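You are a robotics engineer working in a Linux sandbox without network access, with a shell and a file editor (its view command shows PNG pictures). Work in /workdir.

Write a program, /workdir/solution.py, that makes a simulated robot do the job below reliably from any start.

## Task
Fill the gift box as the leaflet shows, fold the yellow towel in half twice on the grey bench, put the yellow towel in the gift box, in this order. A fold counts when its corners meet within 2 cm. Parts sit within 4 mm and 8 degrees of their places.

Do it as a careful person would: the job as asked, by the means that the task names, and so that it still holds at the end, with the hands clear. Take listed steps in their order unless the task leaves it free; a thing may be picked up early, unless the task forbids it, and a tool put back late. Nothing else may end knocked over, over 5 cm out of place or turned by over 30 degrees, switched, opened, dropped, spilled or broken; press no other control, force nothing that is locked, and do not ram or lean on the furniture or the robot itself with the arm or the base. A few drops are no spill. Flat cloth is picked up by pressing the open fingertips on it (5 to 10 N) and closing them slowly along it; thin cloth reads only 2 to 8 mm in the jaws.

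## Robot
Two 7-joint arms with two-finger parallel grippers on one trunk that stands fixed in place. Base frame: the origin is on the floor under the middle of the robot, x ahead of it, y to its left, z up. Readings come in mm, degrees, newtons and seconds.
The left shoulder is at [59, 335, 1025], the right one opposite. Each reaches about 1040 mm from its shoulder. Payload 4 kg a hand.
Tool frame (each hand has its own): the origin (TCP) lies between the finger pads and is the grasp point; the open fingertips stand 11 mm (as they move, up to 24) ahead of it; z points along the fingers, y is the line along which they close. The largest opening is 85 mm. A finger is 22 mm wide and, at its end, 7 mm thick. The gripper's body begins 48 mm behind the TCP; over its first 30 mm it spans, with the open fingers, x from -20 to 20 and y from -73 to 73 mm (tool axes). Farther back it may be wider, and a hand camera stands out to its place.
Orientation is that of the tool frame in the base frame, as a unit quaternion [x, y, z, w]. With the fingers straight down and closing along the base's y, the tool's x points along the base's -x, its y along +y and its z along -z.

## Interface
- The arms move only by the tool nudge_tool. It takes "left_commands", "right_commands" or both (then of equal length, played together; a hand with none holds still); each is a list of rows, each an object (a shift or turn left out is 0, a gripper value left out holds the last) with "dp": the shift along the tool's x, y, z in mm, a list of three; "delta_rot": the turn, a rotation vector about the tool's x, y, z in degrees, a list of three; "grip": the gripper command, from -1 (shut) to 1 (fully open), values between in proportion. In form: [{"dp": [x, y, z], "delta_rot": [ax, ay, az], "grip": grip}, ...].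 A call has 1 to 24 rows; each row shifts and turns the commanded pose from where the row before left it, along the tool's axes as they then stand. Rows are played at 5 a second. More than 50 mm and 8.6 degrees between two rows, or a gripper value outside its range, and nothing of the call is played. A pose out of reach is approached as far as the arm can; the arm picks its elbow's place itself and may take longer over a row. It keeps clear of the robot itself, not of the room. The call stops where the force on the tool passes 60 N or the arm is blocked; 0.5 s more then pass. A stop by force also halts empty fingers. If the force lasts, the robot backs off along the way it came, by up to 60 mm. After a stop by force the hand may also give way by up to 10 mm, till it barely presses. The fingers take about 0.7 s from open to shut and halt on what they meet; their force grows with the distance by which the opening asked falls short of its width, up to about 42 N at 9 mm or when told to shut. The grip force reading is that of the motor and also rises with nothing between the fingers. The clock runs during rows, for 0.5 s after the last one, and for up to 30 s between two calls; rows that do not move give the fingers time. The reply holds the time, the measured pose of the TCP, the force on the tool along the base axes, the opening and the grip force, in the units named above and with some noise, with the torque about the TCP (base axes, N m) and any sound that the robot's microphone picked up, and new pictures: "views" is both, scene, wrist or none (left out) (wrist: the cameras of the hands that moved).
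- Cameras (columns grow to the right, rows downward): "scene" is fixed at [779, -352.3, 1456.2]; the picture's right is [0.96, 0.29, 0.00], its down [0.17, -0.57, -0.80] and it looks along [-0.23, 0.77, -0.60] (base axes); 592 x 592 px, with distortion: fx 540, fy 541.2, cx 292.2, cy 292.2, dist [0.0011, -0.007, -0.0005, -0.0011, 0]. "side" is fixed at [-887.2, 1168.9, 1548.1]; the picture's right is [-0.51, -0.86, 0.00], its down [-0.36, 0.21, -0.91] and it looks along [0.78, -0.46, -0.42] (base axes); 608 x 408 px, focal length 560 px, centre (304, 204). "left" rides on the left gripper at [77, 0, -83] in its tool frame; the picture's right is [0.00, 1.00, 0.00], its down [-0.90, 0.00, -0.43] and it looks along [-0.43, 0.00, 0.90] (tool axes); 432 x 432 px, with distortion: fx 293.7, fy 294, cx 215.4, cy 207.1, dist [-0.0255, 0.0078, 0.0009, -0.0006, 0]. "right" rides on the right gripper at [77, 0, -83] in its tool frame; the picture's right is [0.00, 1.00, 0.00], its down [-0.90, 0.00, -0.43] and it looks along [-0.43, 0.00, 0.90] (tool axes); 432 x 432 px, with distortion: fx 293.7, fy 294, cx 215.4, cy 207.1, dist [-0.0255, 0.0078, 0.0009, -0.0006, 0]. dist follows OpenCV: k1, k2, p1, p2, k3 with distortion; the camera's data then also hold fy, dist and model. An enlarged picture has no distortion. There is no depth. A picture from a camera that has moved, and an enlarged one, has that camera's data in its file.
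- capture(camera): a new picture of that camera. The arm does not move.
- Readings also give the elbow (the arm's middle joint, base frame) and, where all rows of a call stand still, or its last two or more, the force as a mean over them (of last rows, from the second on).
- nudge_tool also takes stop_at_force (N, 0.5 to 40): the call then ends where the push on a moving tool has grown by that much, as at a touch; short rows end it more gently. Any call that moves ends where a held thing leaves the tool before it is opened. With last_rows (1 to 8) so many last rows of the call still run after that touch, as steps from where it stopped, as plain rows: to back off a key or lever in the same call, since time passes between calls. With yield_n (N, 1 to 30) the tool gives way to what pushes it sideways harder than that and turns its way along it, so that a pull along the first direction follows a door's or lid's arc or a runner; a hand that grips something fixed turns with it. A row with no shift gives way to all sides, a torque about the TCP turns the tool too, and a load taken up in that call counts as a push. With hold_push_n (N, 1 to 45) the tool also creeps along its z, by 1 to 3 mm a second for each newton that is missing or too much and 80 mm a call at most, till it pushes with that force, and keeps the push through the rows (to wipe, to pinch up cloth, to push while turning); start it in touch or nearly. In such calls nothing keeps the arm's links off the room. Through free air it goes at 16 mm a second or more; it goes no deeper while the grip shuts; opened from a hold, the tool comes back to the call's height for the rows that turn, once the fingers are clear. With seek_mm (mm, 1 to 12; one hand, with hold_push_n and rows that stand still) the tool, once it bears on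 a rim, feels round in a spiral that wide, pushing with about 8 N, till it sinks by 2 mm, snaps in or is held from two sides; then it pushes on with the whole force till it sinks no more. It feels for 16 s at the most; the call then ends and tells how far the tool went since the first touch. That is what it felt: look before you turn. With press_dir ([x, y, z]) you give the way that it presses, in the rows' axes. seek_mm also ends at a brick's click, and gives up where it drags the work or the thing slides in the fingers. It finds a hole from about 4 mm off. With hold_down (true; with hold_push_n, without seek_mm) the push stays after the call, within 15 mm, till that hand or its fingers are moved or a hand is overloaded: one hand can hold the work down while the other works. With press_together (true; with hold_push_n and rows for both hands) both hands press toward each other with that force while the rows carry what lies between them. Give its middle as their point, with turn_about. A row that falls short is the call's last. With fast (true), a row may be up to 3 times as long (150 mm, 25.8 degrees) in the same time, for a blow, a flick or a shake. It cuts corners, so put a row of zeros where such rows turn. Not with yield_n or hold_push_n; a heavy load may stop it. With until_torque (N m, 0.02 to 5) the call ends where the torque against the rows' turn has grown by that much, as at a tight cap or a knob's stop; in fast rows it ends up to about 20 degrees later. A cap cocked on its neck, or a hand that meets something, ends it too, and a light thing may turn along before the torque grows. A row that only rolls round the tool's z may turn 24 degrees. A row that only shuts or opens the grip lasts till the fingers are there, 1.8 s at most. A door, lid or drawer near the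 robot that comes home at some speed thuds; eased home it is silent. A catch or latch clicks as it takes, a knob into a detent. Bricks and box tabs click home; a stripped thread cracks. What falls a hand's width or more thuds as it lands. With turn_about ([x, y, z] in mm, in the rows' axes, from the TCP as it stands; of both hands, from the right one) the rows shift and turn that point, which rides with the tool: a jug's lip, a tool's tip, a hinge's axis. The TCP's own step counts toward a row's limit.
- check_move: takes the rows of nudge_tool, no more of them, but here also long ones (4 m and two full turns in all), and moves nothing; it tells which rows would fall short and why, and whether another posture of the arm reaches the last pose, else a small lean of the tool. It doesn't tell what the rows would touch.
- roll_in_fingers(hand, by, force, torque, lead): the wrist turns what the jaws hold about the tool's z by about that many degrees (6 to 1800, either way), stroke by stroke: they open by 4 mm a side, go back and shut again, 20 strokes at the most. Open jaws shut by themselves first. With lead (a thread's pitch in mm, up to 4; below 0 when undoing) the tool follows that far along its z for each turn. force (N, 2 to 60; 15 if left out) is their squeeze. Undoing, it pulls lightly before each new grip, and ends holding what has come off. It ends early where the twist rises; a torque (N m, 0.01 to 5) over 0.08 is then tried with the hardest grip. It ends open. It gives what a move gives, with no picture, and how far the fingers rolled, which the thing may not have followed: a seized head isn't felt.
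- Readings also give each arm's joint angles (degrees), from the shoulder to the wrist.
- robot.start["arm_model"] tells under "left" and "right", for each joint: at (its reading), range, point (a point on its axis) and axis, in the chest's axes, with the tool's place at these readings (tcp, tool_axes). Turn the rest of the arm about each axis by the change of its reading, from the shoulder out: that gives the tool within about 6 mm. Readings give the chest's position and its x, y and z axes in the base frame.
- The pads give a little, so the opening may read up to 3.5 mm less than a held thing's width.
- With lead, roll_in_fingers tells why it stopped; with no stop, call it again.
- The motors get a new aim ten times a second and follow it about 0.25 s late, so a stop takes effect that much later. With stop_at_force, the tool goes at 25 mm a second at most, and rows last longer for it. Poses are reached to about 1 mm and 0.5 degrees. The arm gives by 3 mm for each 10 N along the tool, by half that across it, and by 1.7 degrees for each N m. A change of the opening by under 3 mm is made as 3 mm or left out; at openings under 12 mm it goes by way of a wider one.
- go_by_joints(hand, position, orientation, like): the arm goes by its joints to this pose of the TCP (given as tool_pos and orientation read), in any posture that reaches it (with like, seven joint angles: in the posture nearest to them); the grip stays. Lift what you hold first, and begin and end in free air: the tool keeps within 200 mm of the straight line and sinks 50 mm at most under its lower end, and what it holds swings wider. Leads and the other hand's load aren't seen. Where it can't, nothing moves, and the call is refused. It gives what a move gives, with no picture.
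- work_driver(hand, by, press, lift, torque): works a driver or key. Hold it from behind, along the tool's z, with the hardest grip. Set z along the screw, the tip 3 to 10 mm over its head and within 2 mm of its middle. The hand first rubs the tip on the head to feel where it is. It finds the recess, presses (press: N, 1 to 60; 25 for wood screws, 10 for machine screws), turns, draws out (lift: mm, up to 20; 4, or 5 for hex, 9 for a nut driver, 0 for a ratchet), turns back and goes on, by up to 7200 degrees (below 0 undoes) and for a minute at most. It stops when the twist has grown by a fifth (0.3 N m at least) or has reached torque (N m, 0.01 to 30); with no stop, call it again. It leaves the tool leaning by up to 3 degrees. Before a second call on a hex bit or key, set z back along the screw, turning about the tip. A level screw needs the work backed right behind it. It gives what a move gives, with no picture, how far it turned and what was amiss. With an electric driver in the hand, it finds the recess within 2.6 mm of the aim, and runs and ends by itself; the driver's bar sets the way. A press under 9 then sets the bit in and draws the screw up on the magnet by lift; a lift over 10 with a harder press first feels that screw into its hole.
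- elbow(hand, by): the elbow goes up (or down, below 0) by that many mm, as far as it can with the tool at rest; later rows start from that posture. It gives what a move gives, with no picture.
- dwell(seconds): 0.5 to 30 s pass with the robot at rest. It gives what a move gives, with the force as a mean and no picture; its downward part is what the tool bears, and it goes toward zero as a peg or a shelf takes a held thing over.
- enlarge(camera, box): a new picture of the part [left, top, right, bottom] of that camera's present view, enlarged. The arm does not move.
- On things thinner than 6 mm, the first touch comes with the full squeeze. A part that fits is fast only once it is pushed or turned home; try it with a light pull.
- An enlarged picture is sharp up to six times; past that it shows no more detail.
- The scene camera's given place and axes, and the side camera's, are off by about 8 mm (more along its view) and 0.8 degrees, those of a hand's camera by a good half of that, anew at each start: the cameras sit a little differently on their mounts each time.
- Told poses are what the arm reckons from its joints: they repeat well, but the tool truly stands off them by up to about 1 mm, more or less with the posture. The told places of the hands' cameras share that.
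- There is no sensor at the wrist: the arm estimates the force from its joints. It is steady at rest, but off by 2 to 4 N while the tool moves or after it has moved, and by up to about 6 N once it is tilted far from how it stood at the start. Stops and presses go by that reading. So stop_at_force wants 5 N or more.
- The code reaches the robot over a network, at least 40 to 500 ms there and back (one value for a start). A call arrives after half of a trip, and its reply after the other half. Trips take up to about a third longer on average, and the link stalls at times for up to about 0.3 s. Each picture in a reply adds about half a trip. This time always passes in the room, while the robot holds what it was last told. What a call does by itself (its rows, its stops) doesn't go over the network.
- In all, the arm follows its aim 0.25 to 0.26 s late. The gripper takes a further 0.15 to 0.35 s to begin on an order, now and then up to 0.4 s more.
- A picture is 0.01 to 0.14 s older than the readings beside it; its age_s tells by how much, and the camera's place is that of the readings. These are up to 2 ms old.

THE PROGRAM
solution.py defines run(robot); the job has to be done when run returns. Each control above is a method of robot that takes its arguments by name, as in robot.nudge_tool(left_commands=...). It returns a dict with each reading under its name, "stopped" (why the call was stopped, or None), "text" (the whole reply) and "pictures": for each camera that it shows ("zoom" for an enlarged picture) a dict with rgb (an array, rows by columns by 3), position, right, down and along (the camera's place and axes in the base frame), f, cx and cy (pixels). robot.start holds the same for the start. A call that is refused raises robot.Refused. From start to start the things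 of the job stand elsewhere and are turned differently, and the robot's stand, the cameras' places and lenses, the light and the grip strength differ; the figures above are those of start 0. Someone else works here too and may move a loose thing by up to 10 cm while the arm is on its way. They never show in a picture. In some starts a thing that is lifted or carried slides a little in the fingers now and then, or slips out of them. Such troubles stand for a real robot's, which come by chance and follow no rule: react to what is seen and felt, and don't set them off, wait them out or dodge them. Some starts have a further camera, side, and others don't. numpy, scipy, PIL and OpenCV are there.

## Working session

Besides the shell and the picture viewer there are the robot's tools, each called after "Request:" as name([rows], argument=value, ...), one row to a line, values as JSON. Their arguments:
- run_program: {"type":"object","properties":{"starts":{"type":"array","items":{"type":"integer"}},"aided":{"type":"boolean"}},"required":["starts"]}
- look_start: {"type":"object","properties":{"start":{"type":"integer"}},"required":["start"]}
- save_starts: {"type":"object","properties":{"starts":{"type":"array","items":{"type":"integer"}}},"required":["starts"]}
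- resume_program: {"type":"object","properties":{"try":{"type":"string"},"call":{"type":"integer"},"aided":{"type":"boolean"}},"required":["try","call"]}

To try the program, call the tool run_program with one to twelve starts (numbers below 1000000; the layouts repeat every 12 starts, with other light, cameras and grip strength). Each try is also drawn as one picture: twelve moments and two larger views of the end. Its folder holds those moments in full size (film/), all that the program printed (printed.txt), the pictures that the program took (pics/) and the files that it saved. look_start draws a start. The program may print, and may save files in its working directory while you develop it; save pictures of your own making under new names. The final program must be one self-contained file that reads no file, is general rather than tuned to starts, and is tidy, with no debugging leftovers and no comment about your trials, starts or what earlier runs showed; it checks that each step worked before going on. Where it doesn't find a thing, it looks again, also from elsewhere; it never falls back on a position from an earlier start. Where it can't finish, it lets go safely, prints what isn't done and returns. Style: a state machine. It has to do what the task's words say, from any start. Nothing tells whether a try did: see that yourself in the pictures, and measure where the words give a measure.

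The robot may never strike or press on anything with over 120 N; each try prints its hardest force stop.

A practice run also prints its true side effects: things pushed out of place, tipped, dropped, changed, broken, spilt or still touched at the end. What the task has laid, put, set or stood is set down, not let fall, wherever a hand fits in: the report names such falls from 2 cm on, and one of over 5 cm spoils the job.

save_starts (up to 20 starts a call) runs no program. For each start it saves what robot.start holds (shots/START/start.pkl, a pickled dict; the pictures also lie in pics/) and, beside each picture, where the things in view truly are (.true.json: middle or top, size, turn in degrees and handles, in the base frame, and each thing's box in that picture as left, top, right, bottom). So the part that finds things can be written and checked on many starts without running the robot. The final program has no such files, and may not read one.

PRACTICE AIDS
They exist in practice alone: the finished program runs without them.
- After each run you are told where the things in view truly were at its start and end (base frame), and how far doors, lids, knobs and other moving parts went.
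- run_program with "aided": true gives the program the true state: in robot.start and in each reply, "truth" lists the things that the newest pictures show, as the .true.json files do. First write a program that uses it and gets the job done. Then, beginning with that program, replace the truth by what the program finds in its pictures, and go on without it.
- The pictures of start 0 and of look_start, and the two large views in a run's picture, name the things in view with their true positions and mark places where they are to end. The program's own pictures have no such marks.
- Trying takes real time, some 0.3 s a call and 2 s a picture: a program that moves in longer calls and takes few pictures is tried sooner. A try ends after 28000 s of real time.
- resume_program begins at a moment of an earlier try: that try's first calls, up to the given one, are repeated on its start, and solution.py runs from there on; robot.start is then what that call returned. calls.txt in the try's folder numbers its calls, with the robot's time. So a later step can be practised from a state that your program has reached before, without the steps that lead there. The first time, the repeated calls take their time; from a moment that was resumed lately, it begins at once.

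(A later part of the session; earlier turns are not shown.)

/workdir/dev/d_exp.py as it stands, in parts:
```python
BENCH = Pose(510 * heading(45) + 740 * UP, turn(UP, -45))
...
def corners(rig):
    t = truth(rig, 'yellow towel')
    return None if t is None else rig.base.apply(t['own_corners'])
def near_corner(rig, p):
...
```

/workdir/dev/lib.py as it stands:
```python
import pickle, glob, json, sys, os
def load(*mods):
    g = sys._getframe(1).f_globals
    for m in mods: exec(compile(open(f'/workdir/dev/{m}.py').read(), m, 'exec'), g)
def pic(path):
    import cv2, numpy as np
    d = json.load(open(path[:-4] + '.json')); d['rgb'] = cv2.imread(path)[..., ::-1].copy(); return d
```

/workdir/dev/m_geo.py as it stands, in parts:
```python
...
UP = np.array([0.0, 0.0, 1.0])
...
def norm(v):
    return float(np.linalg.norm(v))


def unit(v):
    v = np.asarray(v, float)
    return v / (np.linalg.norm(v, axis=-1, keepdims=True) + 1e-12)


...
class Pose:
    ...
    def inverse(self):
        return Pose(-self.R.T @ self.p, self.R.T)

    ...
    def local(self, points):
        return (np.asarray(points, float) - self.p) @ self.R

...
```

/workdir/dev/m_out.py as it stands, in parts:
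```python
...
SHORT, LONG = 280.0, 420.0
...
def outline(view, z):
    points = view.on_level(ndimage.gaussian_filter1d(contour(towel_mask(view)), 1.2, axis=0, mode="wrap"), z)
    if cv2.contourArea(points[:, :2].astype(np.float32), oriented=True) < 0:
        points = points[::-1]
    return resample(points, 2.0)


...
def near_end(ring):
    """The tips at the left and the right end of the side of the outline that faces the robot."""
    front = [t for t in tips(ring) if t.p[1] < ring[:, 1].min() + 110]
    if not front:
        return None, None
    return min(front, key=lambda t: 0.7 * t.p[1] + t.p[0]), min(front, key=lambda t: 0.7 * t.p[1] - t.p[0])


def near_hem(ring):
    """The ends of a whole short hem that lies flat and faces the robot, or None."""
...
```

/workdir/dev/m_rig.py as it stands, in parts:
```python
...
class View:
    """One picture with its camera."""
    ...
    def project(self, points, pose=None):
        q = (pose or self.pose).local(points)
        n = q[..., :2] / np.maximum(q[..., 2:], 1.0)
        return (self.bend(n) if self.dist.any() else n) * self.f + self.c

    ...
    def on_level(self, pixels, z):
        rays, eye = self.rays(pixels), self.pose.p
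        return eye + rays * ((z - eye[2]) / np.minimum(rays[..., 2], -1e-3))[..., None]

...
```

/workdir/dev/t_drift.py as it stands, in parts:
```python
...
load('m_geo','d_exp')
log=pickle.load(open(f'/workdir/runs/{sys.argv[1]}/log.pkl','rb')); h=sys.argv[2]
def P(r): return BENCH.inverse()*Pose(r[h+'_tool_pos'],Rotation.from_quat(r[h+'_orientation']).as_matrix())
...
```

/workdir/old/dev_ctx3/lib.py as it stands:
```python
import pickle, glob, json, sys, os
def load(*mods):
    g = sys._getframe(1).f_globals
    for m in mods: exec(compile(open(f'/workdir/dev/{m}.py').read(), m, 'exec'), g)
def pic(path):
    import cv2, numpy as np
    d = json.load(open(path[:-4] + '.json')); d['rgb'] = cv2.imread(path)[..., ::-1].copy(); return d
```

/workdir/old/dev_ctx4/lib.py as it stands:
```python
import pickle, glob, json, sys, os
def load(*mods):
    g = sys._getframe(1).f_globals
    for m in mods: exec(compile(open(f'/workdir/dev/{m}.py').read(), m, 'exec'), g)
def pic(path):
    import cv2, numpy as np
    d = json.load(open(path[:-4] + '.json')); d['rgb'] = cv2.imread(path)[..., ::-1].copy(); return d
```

Request:
run_program(starts=[0,3,4,7,10,11], aided=true)

```text
start 0: the program ran to its end; ended at 203 s after 93 calls; force stops 0; side effects: none; picture: runs/027_start0/film.png
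truly, at the start (base frame, mm): gift box middle [738.0, 257.0, 758.0], turned 33.0 degrees; orange souvenir cup middle [350.0, 728.0, 780.0], turned -128.0 degrees; green sticker roll middle [271.0, 662.0, 772.0], turned -164.0 degrees; purple pin box middle [140.0, 599.0, 755.0], turned -57.0 degrees; pink bead box middle [412.0, 661.0, 770.0], turned -128.0 degrees; red face paint stick middle [474.0, 711.0, 749.0], turned 45.0 degrees; blue face paint stick middle [225.0, 592.0, 784.0], turned 169.0 degrees; black face paint stick middle [307.0, 552.0, 775.0], turned -155.0 degrees; teal face paint stick middle [289.0, 747.0, 784.0], turned -62.0 degrees; yellow towel middle [533.0, 498.0, 769.0], its own corners [[469.0, 410.0, 744.0], [542.0, 488.0, 742.0], [575.0, 604.0, 756.0], [504.0, 439.0, 800.0]], 16% lying open; grey bench top [912.0, 361.0, 740.0], turned -45.0 degrees; gift box top [779.0, 284.0, 744.0], turned 33.0 degrees; keepsake board middle [308.0, 689.0, 751.0], turned -45.0 degrees
truly, at the end (base frame, mm): gift box middle [738.0, 257.0, 758.0], turned 33.0 degrees; orange souvenir cup middle [364.0, 727.0, 771.0], turned -141.0 degrees; green sticker roll middle [271.0, 662.0, 772.0], turned -164.0 degrees; purple pin box middle [140.0, 599.0, 755.0], turned -57.0 degrees; pink bead box middle [414.0, 658.0, 750.0], turned -140.0 degrees; red face paint stick middle [481.0, 718.0, 750.0], turned -135.0 degrees; blue face paint stick middle [225.0, 592.0, 784.0], turned 169.0 degrees; black face paint stick middle [338.0, 589.0, 750.0], turned 142.0 degrees; teal face paint stick middle [293.0, 690.0, 759.0], turned -128.0 degrees; yellow towel middle [517.0, 558.0, 758.0], its own corners [[397.0, 725.0, 796.0], [533.0, 481.0, 743.0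], [629.0, 390.0, 743.0], [489.0, 620.0, 778.0]], 35% lying open; grey bench top [912.0, 361.0, 740.0], turned -45.0 degrees; gift box top [779.0, 284.0, 744.0], turned 33.0 degrees; leaflet middle [872.0, 589.0, 873.0], turned -47.0 degrees; keepsake board middle [308.0, 689.0, 751.0], turned -45.0 degrees

start 3: the program ran to its end; ended at 236 s after 101 calls; force stops 0; side effects: fan red on the floor; picture: runs/027_start3/film.png
truly, at the start (base frame, mm): gift box middle [767.0, 231.0, 758.0], turned 21.0 degrees; orange souvenir cup middle [382.0, 762.0, 780.0], turned 92.0 degrees; green sticker roll middle [293.0, 640.0, 772.0], turned 46.0 degrees; purple pin box middle [236.0, 613.0, 774.0], turned -42.0 degrees; pink bead box middle [419.0, 670.0, 779.0], turned -33.0 degrees; red face paint stick middle [259.0, 506.0, 775.0], turned -33.0 degrees; blue face paint stick middle [201.0, 679.0, 775.0], turned 160.0 degrees; black face paint stick middle [353.0, 682.0, 784.0], turned 58.0 degrees; teal face paint stick middle [209.0, 550.0, 775.0], turned -56.0 degrees; yellow towel middle [539.0, 490.0, 762.0], its own corners [[467.0, 407.0, 743.0], [553.0, 472.0, 743.0], [599.0, 587.0, 743.0], [392.0, 437.0, 743.0]], 29% lying open; grey bench top [912.0, 361.0, 740.0], turned -45.0 degrees; gift box top [813.0, 248.0, 744.0], turned 21.0 degrees; keepsake board middle [330.0, 666.0, 751.0], turned -42.0 degrees
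truly, at the end (base frame, mm): gift box middle [767.0, 231.0, 758.0], turned 21.0 degrees; orange souvenir cup middle [382.0, 762.0, 780.0], turned 92.0 degrees; green sticker roll middle [293.0, 640.0, 772.0], turned 46.0 degrees; purple pin box middle [239.0, 615.0, 774.0], turned -35.0 degrees; pink bead box middle [483.0, 652.0, 770.0], turned -25.0 degrees; red face paint stick middle [330.0, 342.0, 10.0], turned 102.0 degrees; blue face paint stick middle [201.0, 679.0, 775.0], turned 160.0 degrees; black face paint stick middle [361.0, 676.0, 758.0], turned 138.0 degrees; teal face paint stick middle [237.0, 552.0, 756.0], turned -4.0 degrees; yellow towel middle [511.0, 546.0, 753.0], its own corners [[303.0, 539.0, 753.0], [685.0, 395.0, 757.0], [557.0, 410.0, 747.0], [384.0, 713.0, 790.0]], 50% lying open; grey bench top [912.0, 361.0, 740.0], turned -45.0 degrees; gift box top [813.0, 248.0, 744.0], turned 21.0 degrees; leaflet middle [786.0, 657.0, 873.0], turned -46.0 degrees; keepsake board middle [330.0, 666.0, 751.0], turned -42.0 degrees

start 4: the program ran to its end; ended at 210 s after 104 calls; force stops 0; side effects: none; picture: runs/027_start4/film.png
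truly, at the start (base frame, mm): gift box middle [690.0, 309.0, 758.0], turned 63.0 degrees; orange souvenir cup middle [318.0, 799.0, 780.0], turned -45.0 degrees; green sticker roll middle [223.0, 704.0, 772.0], turned -45.0 degrees; purple pin box middle [136.0, 590.0, 760.0], turned 75.0 degrees; pink bead box middle [247.0, 764.0, 779.0], turned -54.0 degrees; red face paint stick middle [335.0, 738.0, 784.0], turned 172.0 degrees; blue face paint stick middle [193.0, 564.0, 775.0], turned -151.0 degrees; black face paint stick middle [321.0, 867.0, 775.0], turned 73.0 degrees; teal face paint stick middle [276.0, 564.0, 749.0], turned -138.0 degrees; yellow towel middle [493.0, 473.0, 771.0], its own corners [[428.0, 383.0, 743.0], [502.0, 464.0, 743.0], [536.0, 571.0, 750.0], [463.0, 427.0, 811.0]], 17% lying open; grey bench top [877.0, 396.0, 740.0], turned -45.0 degrees; gift box top [712.0, 352.0, 744.0], turned 63.0 degrees; keepsake board middle [272.0, 704.0, 751.0], turned -45.0 degrees
truly, at the end (base frame, mm): gift box middle [690.0, 309.0, 758.0], turned 63.0 degrees; orange souvenir cup middle [327.0, 802.0, 780.0], turned -31.0 degrees; green sticker roll middle [223.0, 704.0, 772.0], turned -45.0 degrees; purple pin box middle [136.0, 590.0, 760.0], turned 75.0 degrees; pink bead box middle [247.0, 764.0, 779.0], turned -54.0 degrees; red face paint stick middle [358.0, 772.0, 758.0], turned 141.0 degrees; blue face paint stick middle [212.0, 584.0, 767.0], turned -151.0 degrees; black face paint stick middle [321.0, 867.0, 775.0], turned 73.0 degrees; teal face paint stick middle [302.0, 588.0, 750.0], turned 52.0 degrees; yellow towel middle [529.0, 576.0, 758.0], its own corners [[661.0, 532.0, 743.0], [419.0, 594.0, 748.0], [365.0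, 620.0, 743.0], [537.0, 489.0, 773.0]], 29% lying open; grey bench top [877.0, 396.0, 740.0], turned -45.0 degrees; gift box top [712.0, 352.0, 744.0], turned 63.0 degrees; leaflet middle [720.0, 724.0, 873.0], turned -47.0 degrees; keepsake board middle [272.0, 704.0, 751.0], turned -45.0 degrees

start 7: the program ran to its end; ended at 271 s after 119 calls; force stops 0; side effects: none; picture: runs/027_start7/film.png
truly, at the start (base frame, mm): gift box middle [801.0, 200.0, 758.0], turned 21.0 degrees; orange souvenir cup middle [403.0, 741.0, 780.0], turned 19.0 degrees; green sticker roll middle [260.0, 683.0, 772.0], turned 124.0 degrees; purple pin box middle [241.0, 570.0, 774.0], turned 32.0 degrees; pink bead box middle [266.0, 771.0, 762.0], turned -60.0 degrees; red face paint stick middle [342.0, 694.0, 784.0], turned 150.0 degrees; blue face paint stick middle [366.0, 618.0, 784.0], turned 99.0 degrees; black face paint stick middle [458.0, 719.0, 784.0], turned 56.0 degrees; teal face paint stick middle [319.0, 797.0, 775.0], turned 48.0 degrees; yellow towel middle [573.0, 432.0, 770.0], its own corners [[514.0, 338.0, 743.0], [583.0, 424.0, 742.0], [613.0, 537.0, 754.0], [545.0, 387.0, 810.0]], 17% lying open; grey bench top [912.0, 361.0, 740.0], turned -45.0 degrees; gift box top [846.0, 217.0, 744.0], turned 21.0 degrees; keepsake board middle [326.0, 662.0, 751.0], turned -41.0 degrees
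truly, at the end (base frame, mm): gift box middle [801.0, 200.0, 758.0], turned 21.0 degrees; orange souvenir cup middle [403.0, 741.0, 780.0], turned 19.0 degrees; green sticker roll middle [260.0, 683.0, 772.0], turned 124.0 degrees; purple pin box middle [241.0, 570.0, 774.0], turned 32.0 degrees; pink bead box middle [266.0, 771.0, 762.0], turned -60.0 degrees; red face paint stick middle [342.0, 694.0, 784.0], turned 150.0 degrees; blue face paint stick middle [366.0, 618.0, 784.0], turned 99.0 degrees; black face paint stick middle [458.0, 719.0, 784.0], turned 56.0 degrees; teal face paint stick middle [319.0, 797.0, 775.0], turned 48.0 degrees; yellow towel middle [591.0, 518.0, 755.0], its own corners [[624.0, 437.0, 766.0], [461.0, 662.0, 744.0], [531.0, 719.0, 743.0], [627.0, 391.0, 754.0]], 40% lying open; grey bench top [912.0, 361.0, 740.0], turned -45.0 degrees; gift box top [846.0, 217.0, 744.0], turned 21.0 degrees; leaflet middle [811.0, 645.0, 873.0], turned -44.0 degrees; keepsake board middle [326.0, 662.0, 751.0], turned -41.0 degrees

start 10: the program ran to its end; ended at 174 s after 72 calls; force stops 0; side effects: none; picture: runs/027_start10/film.png
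truly, at the start (base frame, mm): gift box middle [808.0, 240.0, 758.0], turned 45.0 degrees; orange souvenir cup middle [256.0, 867.0, 760.0], turned 40.0 degrees; green sticker roll middle [230.0, 715.0, 772.0], turned -43.0 degrees; purple pin box middle [277.0, 582.0, 769.0], turned -12.0 degrees; pink bead box middle [276.0, 765.0, 779.0], turned -43.0 degrees; red face paint stick middle [233.0, 647.0, 784.0], turned 26.0 degrees; blue face paint stick middle [314.0, 684.0, 784.0], turned 42.0 degrees; black face paint stick middle [279.0, 480.0, 775.0], turned 17.0 degrees; teal face paint stick middle [139.0, 621.0, 775.0], turned 68.0 degrees; yellow towel middle [487.0, 526.0, 766.0], its own corners [[408.0, 451.0, 743.0], [499.0, 510.0, 743.0], [544.0, 625.0, 743.0], [431.0, 536.0, 803.0]], 23% lying open; grey bench top [877.0, 396.0, 740.0], turned -45.0 degrees; gift box top [843.0, 275.0, 744.0], turned 45.0 degrees; keepsake board middle [279.0, 717.0, 751.0], turned -43.0 degrees
truly, at the end (base frame, mm): gift box middle [808.0, 240.0, 758.0], turned 45.0 degrees; orange souvenir cup middle [256.0, 867.0, 760.0], turned 40.0 degrees; green sticker roll middle [230.0, 715.0, 772.0], turned -43.0 degrees; purple pin box middle [277.0, 582.0, 769.0], turned -12.0 degrees; pink bead box middle [276.0, 765.0, 779.0], turned -43.0 degrees; red face paint stick middle [233.0, 647.0, 784.0], turned 26.0 degrees; blue face paint stick middle [314.0, 684.0, 784.0], turned 42.0 degrees; black face paint stick middle [299.0, 504.0, 750.0], turned -42.0 degrees; teal face paint stick middle [139.0, 621.0, 775.0], turned 68.0 degrees; yellow towel middle [605.0, 491.0, 758.0], its own corners [[447.0, 680.0, 752.0], [631.0, 381.0, 762.0], [685.0, 311.0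, 749.0], [575.0, 443.0, 757.0]], 28% lying open; grey bench top [877.0, 396.0, 740.0], turned -45.0 degrees; gift box top [843.0, 275.0, 744.0], turned 45.0 degrees; leaflet middle [753.0, 679.0, 873.0], turned -43.0 degrees
truly, parts that move: teal mailer right front ear turns from 90 (shut) to 0 (open) degrees: -0 at the start, -0 to -0 on the way, -0 at the end

start 11: the program ran to its end; ended at 247 s after 111 calls; force stops 0; side effects: none; picture: runs/027_start11/film.png
truly, at the start (base frame, mm): gift box middle [779.0, 220.0, 758.0], turned -64.0 degrees; orange souvenir cup middle [392.0, 849.0, 760.0], turned -36.0 degrees; green sticker roll middle [289.0, 659.0, 772.0], turned 95.0 degrees; purple pin box middle [184.0, 628.0, 774.0], turned 23.0 degrees; pink bead box middle [306.0, 739.0, 779.0], turned 66.0 degrees; red face paint stick middle [282.0, 524.0, 775.0], turned 168.0 degrees; blue face paint stick middle [227.0, 738.0, 749.0], turned -135.0 degrees; black face paint stick middle [339.0, 587.0, 775.0], turned 5.0 degrees; teal face paint stick middle [198.0, 572.0, 775.0], turned -67.0 degrees; yellow towel middle [626.0, 504.0, 764.0], its own corners [[586.0, 402.0, 743.0], [643.0, 500.0, 743.0], [635.0, 616.0, 743.0], [537.0, 401.0, 743.0]], 26% lying open; grey bench top [912.0, 361.0, 740.0], turned -45.0 degrees; gift box top [801.0, 176.0, 744.0], turned -64.0 degrees; keepsake board middle [308.0, 668.0, 751.0], turned -45.0 degrees
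truly, at the end (base frame, mm): gift box middle [779.0, 220.0, 758.0], turned -64.0 degrees; orange souvenir cup middle [392.0, 849.0, 760.0], turned -36.0 degrees; green sticker roll middle [289.0, 659.0, 772.0], turned 95.0 degrees; purple pin box middle [184.0, 628.0, 774.0], turned 23.0 degrees; pink bead box middle [306.0, 739.0, 779.0], turned 66.0 degrees; red face paint stick middle [311.0, 552.0, 750.0], turned 139.0 degrees; blue face paint stick middle [227.0, 738.0, 749.0], turned -135.0 degrees; black face paint stick middle [369.0, 617.0, 750.0], turned -50.0 degrees; teal face paint stick middle [198.0, 572.0, 775.0], turned -67.0 degrees; yellow towel middle [508.0, 504.0, 748.0], its own corners [[276.0, 555.0, 767.0], [590.0, 291.0, 744.0], [618.0, 431.0, 748.0], [387.0, 648.0, 780.0]], 71% lying open; grey bench top [912.0, 361.0, 740.0], turned -45.0 degrees; gift box top [801.0, 176.0, 744.0], turned -64.0 degrees; leaflet middle [815.0, 628.0, 873.0], turned -48.0 degrees; keepsake board middle [308.0, 668.0, 751.0], turned -45.0 degrees
```

```bash
cd /workdir; dev/lg 027 '^\[[0-9. ]*\] [A-Z]\|Err\|Trou' 230 | grep -v "stops so far\|STATE" | sed 's/^\[\([0-9]*\) [0-9.]*\]/\1/; s/lean [0-9.]* //; s/PINCH //' | awk '/==/{n=0} {n++; if(n<=20)print}' | head -125; cd dev; cat > t_ne.py <<'E'
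from lib import *
load('m_geo','m_kin','m_rig','d_exp','m_out')
os.chdir('/workdir'); out=[]; S=int(sys.argv[4]) if len(sys.argv)>4 else 200
for d in sorted(glob.glob(f'runs/{sys.argv[1]}*')):
    log=pickle.load(open(d+'/log.pkl','rb')); caps=[(i,r) for i,(n,k,r) in enumerate(log) if n=='capture' and k['camera'] in('left','right')]
    fs=[f for f in sorted(glob.glob(d+'/pics/*_left.png')+glob.glob(d+'/pics/*_right.png')) if '/000_' not in f]; row=[]
    g=np.stack(np.meshgrid(np.linspace(-260,260,S),np.linspace(400,-60,S*460//520)),-1); g=np.concatenate([g,np.full(g.shape[:2]+(1,),4.)],-1)
    for f,(n,r) in zip(fs,caps):
        v=View(pic(f),'left',BENCH.inverse(),np.zeros(6)); uv=v.project(g).astype(np.float32); im=cv2.remap(v.rgb,uv[...,0],uv[...,1],cv2.INTER_LINEAR)
        for t in r.get('truth',[]):
            if t['name']=='yellow towel':
                for i,c in enumerate(v.on_level(v.project(BENCH.local(t['own_corners'])),4)): cv2.putText(im,str(i),(int((c[0]+260)*S/520-3),int((400-c[1])*S/520+4)),0,.4,(255,0,0),1)
        cv2.putText(im,d[-2:]+' '+str(n)+f[-9:-4],(2,10),0,.4,(255,255,255),1); row.append(im)
    n=int(sys.argv[2]); row=row[int(sys.argv[3]) if len(sys.argv)>3 else 0:][:n]; out.append(np.hstack(row+[np.zeros_like(im)]*(n-len(row))))
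cv2.imwrite('v/a.png',np.vstack(out)[...,::-1])
E
python3 t_ne.py 027 9 1 190
```

```text
== runs/027_start0
0 MIDDLE -10 [-204.4,177.9]
3 TIPS (46,112 f17.6 d247 c0[-4,-1,0]) (70,115 f5 d239 c0[-28,-3,0])
7 left w 7.6 [59,129,-0] c0[1,-5,3]
9 HANG [[-23,-67,262],[-7,5,-75],[8,-12,-190],[-65,25,58]]
13 TIPS (-125,98 f4.2 d353 c1[127,14,-1])
17 right w 4.8 [-97,109,5] c1[92,5,-2]
21 TAUT 264.7 402 stopped 4.5 3.6 [[-278,61,442],[76,43,356],[158,-0,303],[-216,91,229]]
29 TIPS (-194,147 f2.8 d371 c3[19,-1,27])
35 TIPS (-196,147 f2.8 d433 c3[21,-2,27])
39 left w 2.8 [-182,156,18] c3[0,-1,10]
41 HANG [[38,-87,36],[-13,-9,-231],[-76,-110,-129],[-22,-67,271]]
45 TIPS (-114,118 f3.7 d353 c2[24,-44,4]) (-106,79 f6.9 d329 c2[15,-5,4]) (55,19 f2 d190 c1[-88,-49,0])
49 right w 7.6 [29,22,3] c1[-53,-47,1]
52 TAUT 341.9 452.2 None 2.8 6.7 [[-200,71,222],[162,75,380],[74,20,362],[-322,62,450]]
59 TIPS (-166,73 f0.3 d361 c0[4,2,6]) (115,179 f10.2 d93 c2[-3,-1,1])
65 TIPS (-167,73 f0.1 d379 c0[5,2,6])
69 left w 4.5 [-160,88,2] c0[-4,-9,10]
71 HANG [[-26,-74,270],[86,-93,-113],[41,-24,-157],[20,-137,70]]
75 TIPS (-69,20 f2 d280 c2[107,13,1]) (30,30 f4 d211 c2[8,3,1]) (115,89 f0.1 d207 c1[5,0,-1]) (-91,132 f2.6 d344 c2[129,-99,1])
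== runs/027_start10
0 MIDDLE 66.6 [-240,266.6]
3 TIPS (-60,315 f4.9 d495 c2[3,2,-1]) (-132,206 f12.8 d474 c3[58,-33,59]) (-136,164 f0.9 d455 c3[62,10,59]) (2,94 f0.8 d312 c0[-32,4,-1]) (22,140 f8 d323 c0[-52,-43,-1]) (-18,332 f3.7 d485 c2[-39,-15,-1])
7 left w 6.8 [-6,109,10] c0[-2,0,4]
9 HANG [[56,-60,265],[34,-106,-121],[39,-82,-172],[28,-113,145]]
13 TIPS (3,23 f0.3 d284 c2[1,5,-1]) (153,64 f0.9 d203 c1[-110,-3,5]) (-10,140 f4.7 d346 c1[53,-79,5])
17 right w 3.6 [27,44,2] c2[0,-6,1]
21 TAUT 315.5 456.8 None 6 3.6 [[-245,68,445],[40,84,260],[210,54,438],[-158,74,315]]
28 TIPS (51,145 f0.4 d207 c1[4,-1,0])
32 left w 6.5 [66,174,3] c1[7,-9,2]
35 TAUT 190 208.8 stopped 4.3 3.6 [[18,165,76],[-4,66,440],[204,55,439],[46,106,108]]
43 TIPS (-57,306 f0.6 d487 c1[-12,-159,2]) (-73,152 f4.6 d399 c1[4,-5,2]) (-47,56 f0.4 d336 c0[7,-3,-1]) (121,59 f1.1 d216 c2[39,90,12]) (166,153 f9.9 d262 c2[-6,-4,12]) (157,299 f1.5 d390 c2[3,-150,12])
47 left w 4 [-34,67,2] c0[-7,-8,13]
49 HANG [[50,-75,272],[-0,-76,-97],[-1,-14,-205],[22,-110,38]]
53 TIPS (134,74 f1.6 d218 c1[-110,10,18])
57 right w 7.2 [102,73,3] c1[-77,11,19]
61 TAUT 293.4 432 stopped 4 6.8 [[-233,56,452],[158,74,392],[221,59,317],[28,41,414]]
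69 TIPS 
== runs/027_start11
0 MIDDLE 14.2 [-189.6,214.2]
3 TIPS (90,150 f0.8 d266 c3[6,4,-1]) (125,187 f15.2 d286 c0[6,2,-1]) (153,197 f5.7 d290 c0[-23,-8,-1])
7 left w 4.1 [84,165,3] c3[8,-20,2]
9 HANG [[16,-69,18],[14,-5,-208],[24,-80,-105],[-6,-82,265]]
13 TIPS (-103,68 f1.5 d344 c2[133,20,6])
17 right w 4.4 [-75,87,4] c2[98,0,6]
21 TAUT 285.3 418.1 stopped 3.7 4.4 [[-214,69,254],[175,-2,317],[117,93,461],[-281,47,444]]
29 TIPS (167,151 f2.5 d126 c1[61,16,-1])
35 TIPS 
39 left w 8.1 [-21,226,8] c0[-147,-80,4]
41 HANG [[-23,-115,99],[-12,-72,-6],[56,3,63],[-59,-14,115]]
45 TIPS (-44,160 f1.2 d345 c1[27,-43,0]) (-14,113 f0.4 d298 c1[-2,4,0]) (77,169 f4.6 d287 c2[-27,68,-1])
49 right w 4.4 [-1,137,2] c1[2,-10,3]
52 TAUT 190 267.7 stopped 7.8 4.4 [[-132,17,278],[153,49,443],[-12,71,264],[-165,104,291]]
60 TIPS (-132,178 f1.6 d361 c0[10,6,-1])
66 TIPS (-149,264 f6 d483 c3[12,1,2]) (-134,179 f1.8 d419 c0[10,5,-1])
70 left w 4.4 [-119,187,1] c0[-6,-4,7]
72 HANG [[1,-71,268],[-16,-115,-98],[6,-24,-195],[-45,-65,42]]
76 TIPS (-71,131 f1.8 d346 c1[40,-39,5]) (-18,5 f0 d254 c2[1,2,-1]) (106,65 f1.2 d201 c2[-124,-58,-1])
== runs/027_start3
0 MIDDLE -3.3 [-165.6,196.7]
3 TIPS (6,330 f4.3 d442 c2[3,-2,-1]) (-38,73 f0.7 d281 c3[7,3,-1]) (73,104 f1.7 d233 c0[-31,4,-1])
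7 left w 3.9 [-32,89,2] c3[-4,-15,6]
9 HANG [[-2,-69,19],[4,-29,-205],[22,-94,-116],[-23,-78,266]]
13 TIPS (-100,26 f2.1 d313 c1[116,-41,13])
17 right w 4.4 [-72,44,5] c1[79,-59,13]
21 TAUT 317.2 442 stopped 3.9 4.4 [[-205,146,248],[165,28,343],[66,81,348],[-317,51,446]]
29 TIPS (-154,105 f1.3 d346 c0[51,37,-1]) (148,158 f3 d111 c1[65,25,-1])
35 TIPS (-154,105 f1.2 d384 c0[51,37,-1])
39 left w 4.4 [-145,118,4] c0[41,22,-1]
41 HANG [[1,-57,227],[-59,-92,-71],[-32,-10,-70],[-26,21,30]]
45 TIPS (-71,116 f1.5 d325 c1[83,-14,13]) (42,4 f1.3 d197 c2[-2,7,-1]) (69,20 f4.4 d187 c2[-28,-9,-1])
49 right w 6.8 [53,26,2] c2[-2,-3,-1]
52 TAUT 340.2 455.2 None 3.6 3.6 [[-296,71,402],[10,66,281],[138,59,434],[-197,84,223]]
59 TIPS (34,110 f0.4 d187 c1[5,2,-1])
63 left w 3.6 [43,137,2] c1[9,-8,1]
66 TAUT 190 213.7 stopped 3.6 3.6 [[-118,34,77],[-82,66,440],[132,59,433],[120,37,56]]
74 TIPS (97,28 f0 d177 c3[4,3,1]) (147,280 f0.9 d364 c2[-65,-146,7])
78 left w 4.7 [90,43,2] c3[10,-13,5]
== runs/027_start4
0 MIDDLE -61.2 [-240.5,103.8]
3 TIPS (-27,276 f1.5 d386 c2[2,-3,6]) (57,70 f6.6 d196 c0[-25,-6,-1]) (74,99 f5.9 d212 c0[-42,-35,-1]) (39,292 f0.8 d381 c2[-64,-19,6])
7 left w 4.3 [27,262,17] c2[-52,26,7]
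10 HANG [[-118,-94,-170],[-10,-81,0],[-28,-26,268],[-15,-94,-49]]
14 TIPS (-190,39 f2 d344 c0[31,-31,-1]) (-161,5 f0.8 d311 c0[1,4,-1]) (54,176 f0.3 d277 c3[0,4,-1])
18 right w 4.3 [-149,33,2] c0[1,-6,1]
22 TAUT 333.7 450 None 4.3 4 [[77,51,440],[-236,88,231],[-387,99,439],[-102,68,275]]
29 TIPS (-187,112 f0.1 d321 c1[-2,0,-1]) (-62,114 f0.4 d213 c3[-1,-1,-1])
33 left w 4.3 [-49,145,3] c3[7,-7,2]
36 TAUT 190 225 stopped 4 4 [[75,53,440],[79,22,85],[-170,34,76],[-147,67,441]]
44 TIPS (-200,306 f1 d496 c3[6,-154,12]) (-201,75 f1.2 d365 c2[-3,-1,-1]) (73,60 f0.5 d185 c1[0,-3,-1])
48 left w 4 [63,72,3] c1[10,-11,14]
50 HANG [[-80,-110,-125],[-79,-79,272],[-122,-95,21],[-6,-108,-221]]
54 TIPS (-193,85 f0.4 d361 c0[-30,23,8])
58 right w 4 [-166,99,0] c0[-21,14,40]
62 TAUT 280.8 410 stopped 4 3.6 [[52,88,475],[-346,52,455],[-317,61,191],[95,49,228]]
70 TIPS 
76 TIPS 
80 left w 6.8 [-93,174,3] c0[96,33,16]
== runs/027_start7
0 MIDDLE 42.7 [-163.3,242.7]
3 TIPS (48,314 f0.9 d429 c2[6,-11,10]) (147,104 f6.8 d223 c0[-22,-12,-1]) (158,136 f7 d244 c0[-34,-44,-1]) (156,231 f8.4 d325 c1[-43,-29,-2]) (113,333 f0.1 d425 c2[-59,-30,10])
7 left w 0 [101,303,17] c2[-45,14,1]
7 TROUBLE the towel slipped from the fingers
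11 TIPS (40,306 f0.4 d425 c2[7,-11,10]) (4,141 f2.2 d319 c1[105,51,-1]) (99,86 f11.3 d230 c0[33,-7,1]) (127,82 f15.4 d214 c0[5,-3,1]) (151,91 f6.8 d212 c0[-19,-12,1]) (148,224 f11.9 d320 c1[-38,-32,-1]) (107,311 f1.6 d407 c
15 left w 2.7 [57,282,12] c2[-2,1,-8]
17 HANG [[79,-56,-225],[40,-114,4],[30,-61,255],[77,-122,-110]]
21 TIPS (-55,70 f1.4 d328 c3[120,-2,7])
25 right w 3.6 [-25,83,5] c3[80,-16,5]
29 TAUT 281.8 421 stopped 2.7 3.2 [[211,7,282],[-164,77,191],[-240,65,433],[150,60,371]]
37 TIPS (-158,65 f0.2 d411 c1[11,-4,-1])
43 TIPS 
47 left w 4.8 [24,209,3] c3[193,6,0]
49 HANG [[-14,-49,24],[4,-109,58],[16,14,59],[59,-18,16]]
53 TIPS (-9,164 f7.3 d344 c0[-1,-7,-1]) (41,150 f2.7 d304 c3[19,18,0]) (111,156 f1.8 d275 c3[-51,12,0])
57 right w 8.8 [93,168,4] c3[-27,-1,-1]
60 TAUT 190 225 stopped 4.4 7.7 [[118,62,286],[-79,29,235],[-30,89,231],[171,47,409]]
68 TIPS (23,151 f4.4 d271 c2[-26,86,-1])
74 TIPS (-81,214 f0.2 d423 c1[9,-5,-1]) (23,151 f3.5 d314 c2[-26,86,-1])
```

View /workdir/v/a.png

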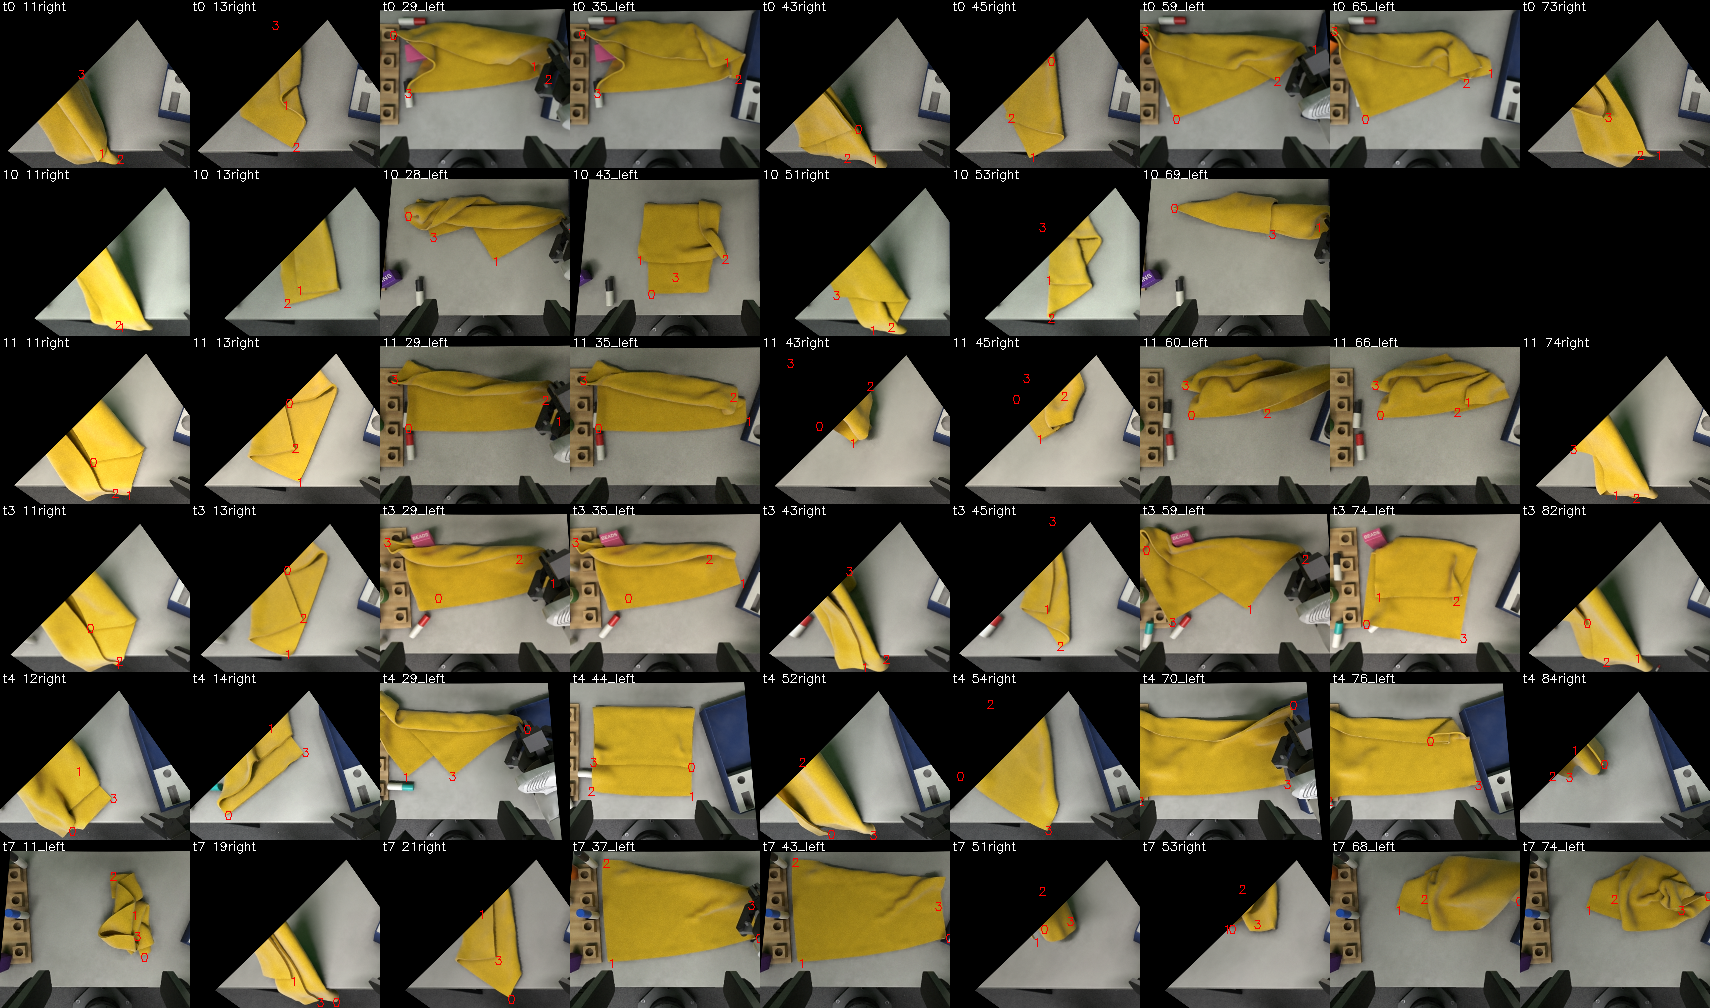

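```bash
cd /workdir/dev; cat >> lib.py <<'E'
def views(run, cam=None):
    """(call number, picture dict, reply) of each captured picture of a run"""
    d = glob.glob(f'/workdir/runs/{run}')[0]; log = pickle.load(open(d + '/log.pkl', 'rb'))
    caps = [(i, c, r) for i, (n, k, r) in enumerate(log) if i for c in r['pictures']]
    fs = [f for f in sorted(glob.glob(d + '/pics/*.png')) if '/000_' not in f]
    return {i: (pic(f), r) for f, (i, c, r) in zip(fs, caps) if cam in (None, c)}
E
python3 - <<'E'
from lib import *
load('m_geo','m_kin','m_rig','d_exp','m_out')
ims=[]
for run,n in (('027_start4',44),('027_start3',74)):
    p,r=views(run)[n]; v=View(p,'left',BENCH.inverse(),np.zeros(6)); ring=outline(v,4); a,b=near_end(ring)
    print(a.p.round(),b.p.round(),a.flaw,b.flaw,norm(a.p-b.p),near_hem(ring))
    off = (ring - a.p) @ np.cross(UP, unit(b.p - a.p)); along = (ring - a.p) @ unit(b.p - a.p)
    between = (along > 30) & (along < SHORT - 30) & (off < 60); print(off[between][::8].round(),off[between].max())
    im=v.rgb.copy(); cv2.polylines(im,[v.project(ring).astype(np.int32)],True,(255,0,0),1); ims.append(im)
cv2.imwrite('../v/a.png',np.hstack(ims)[...,::-1])
E
```

```text
[-201.   75.    4.] [73. 60.  4.] 1.16652420241176 0.45311269760509515 274.69247230841745 None
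[-6. -5. -6. -7. -8. -8. -8. -7. -7. -6. -6. -6. -5. -4.] -2.654790131726024
[-178.   66.    4.] [97. 28.  4.] 5.166784022166419 0.02040067343795234 277.73961754075117 None
[5. 4. 2. 4. 5. 4. 3. 2. 2. 2. 2. 1. 1. 0.] 4.887845350828146
```

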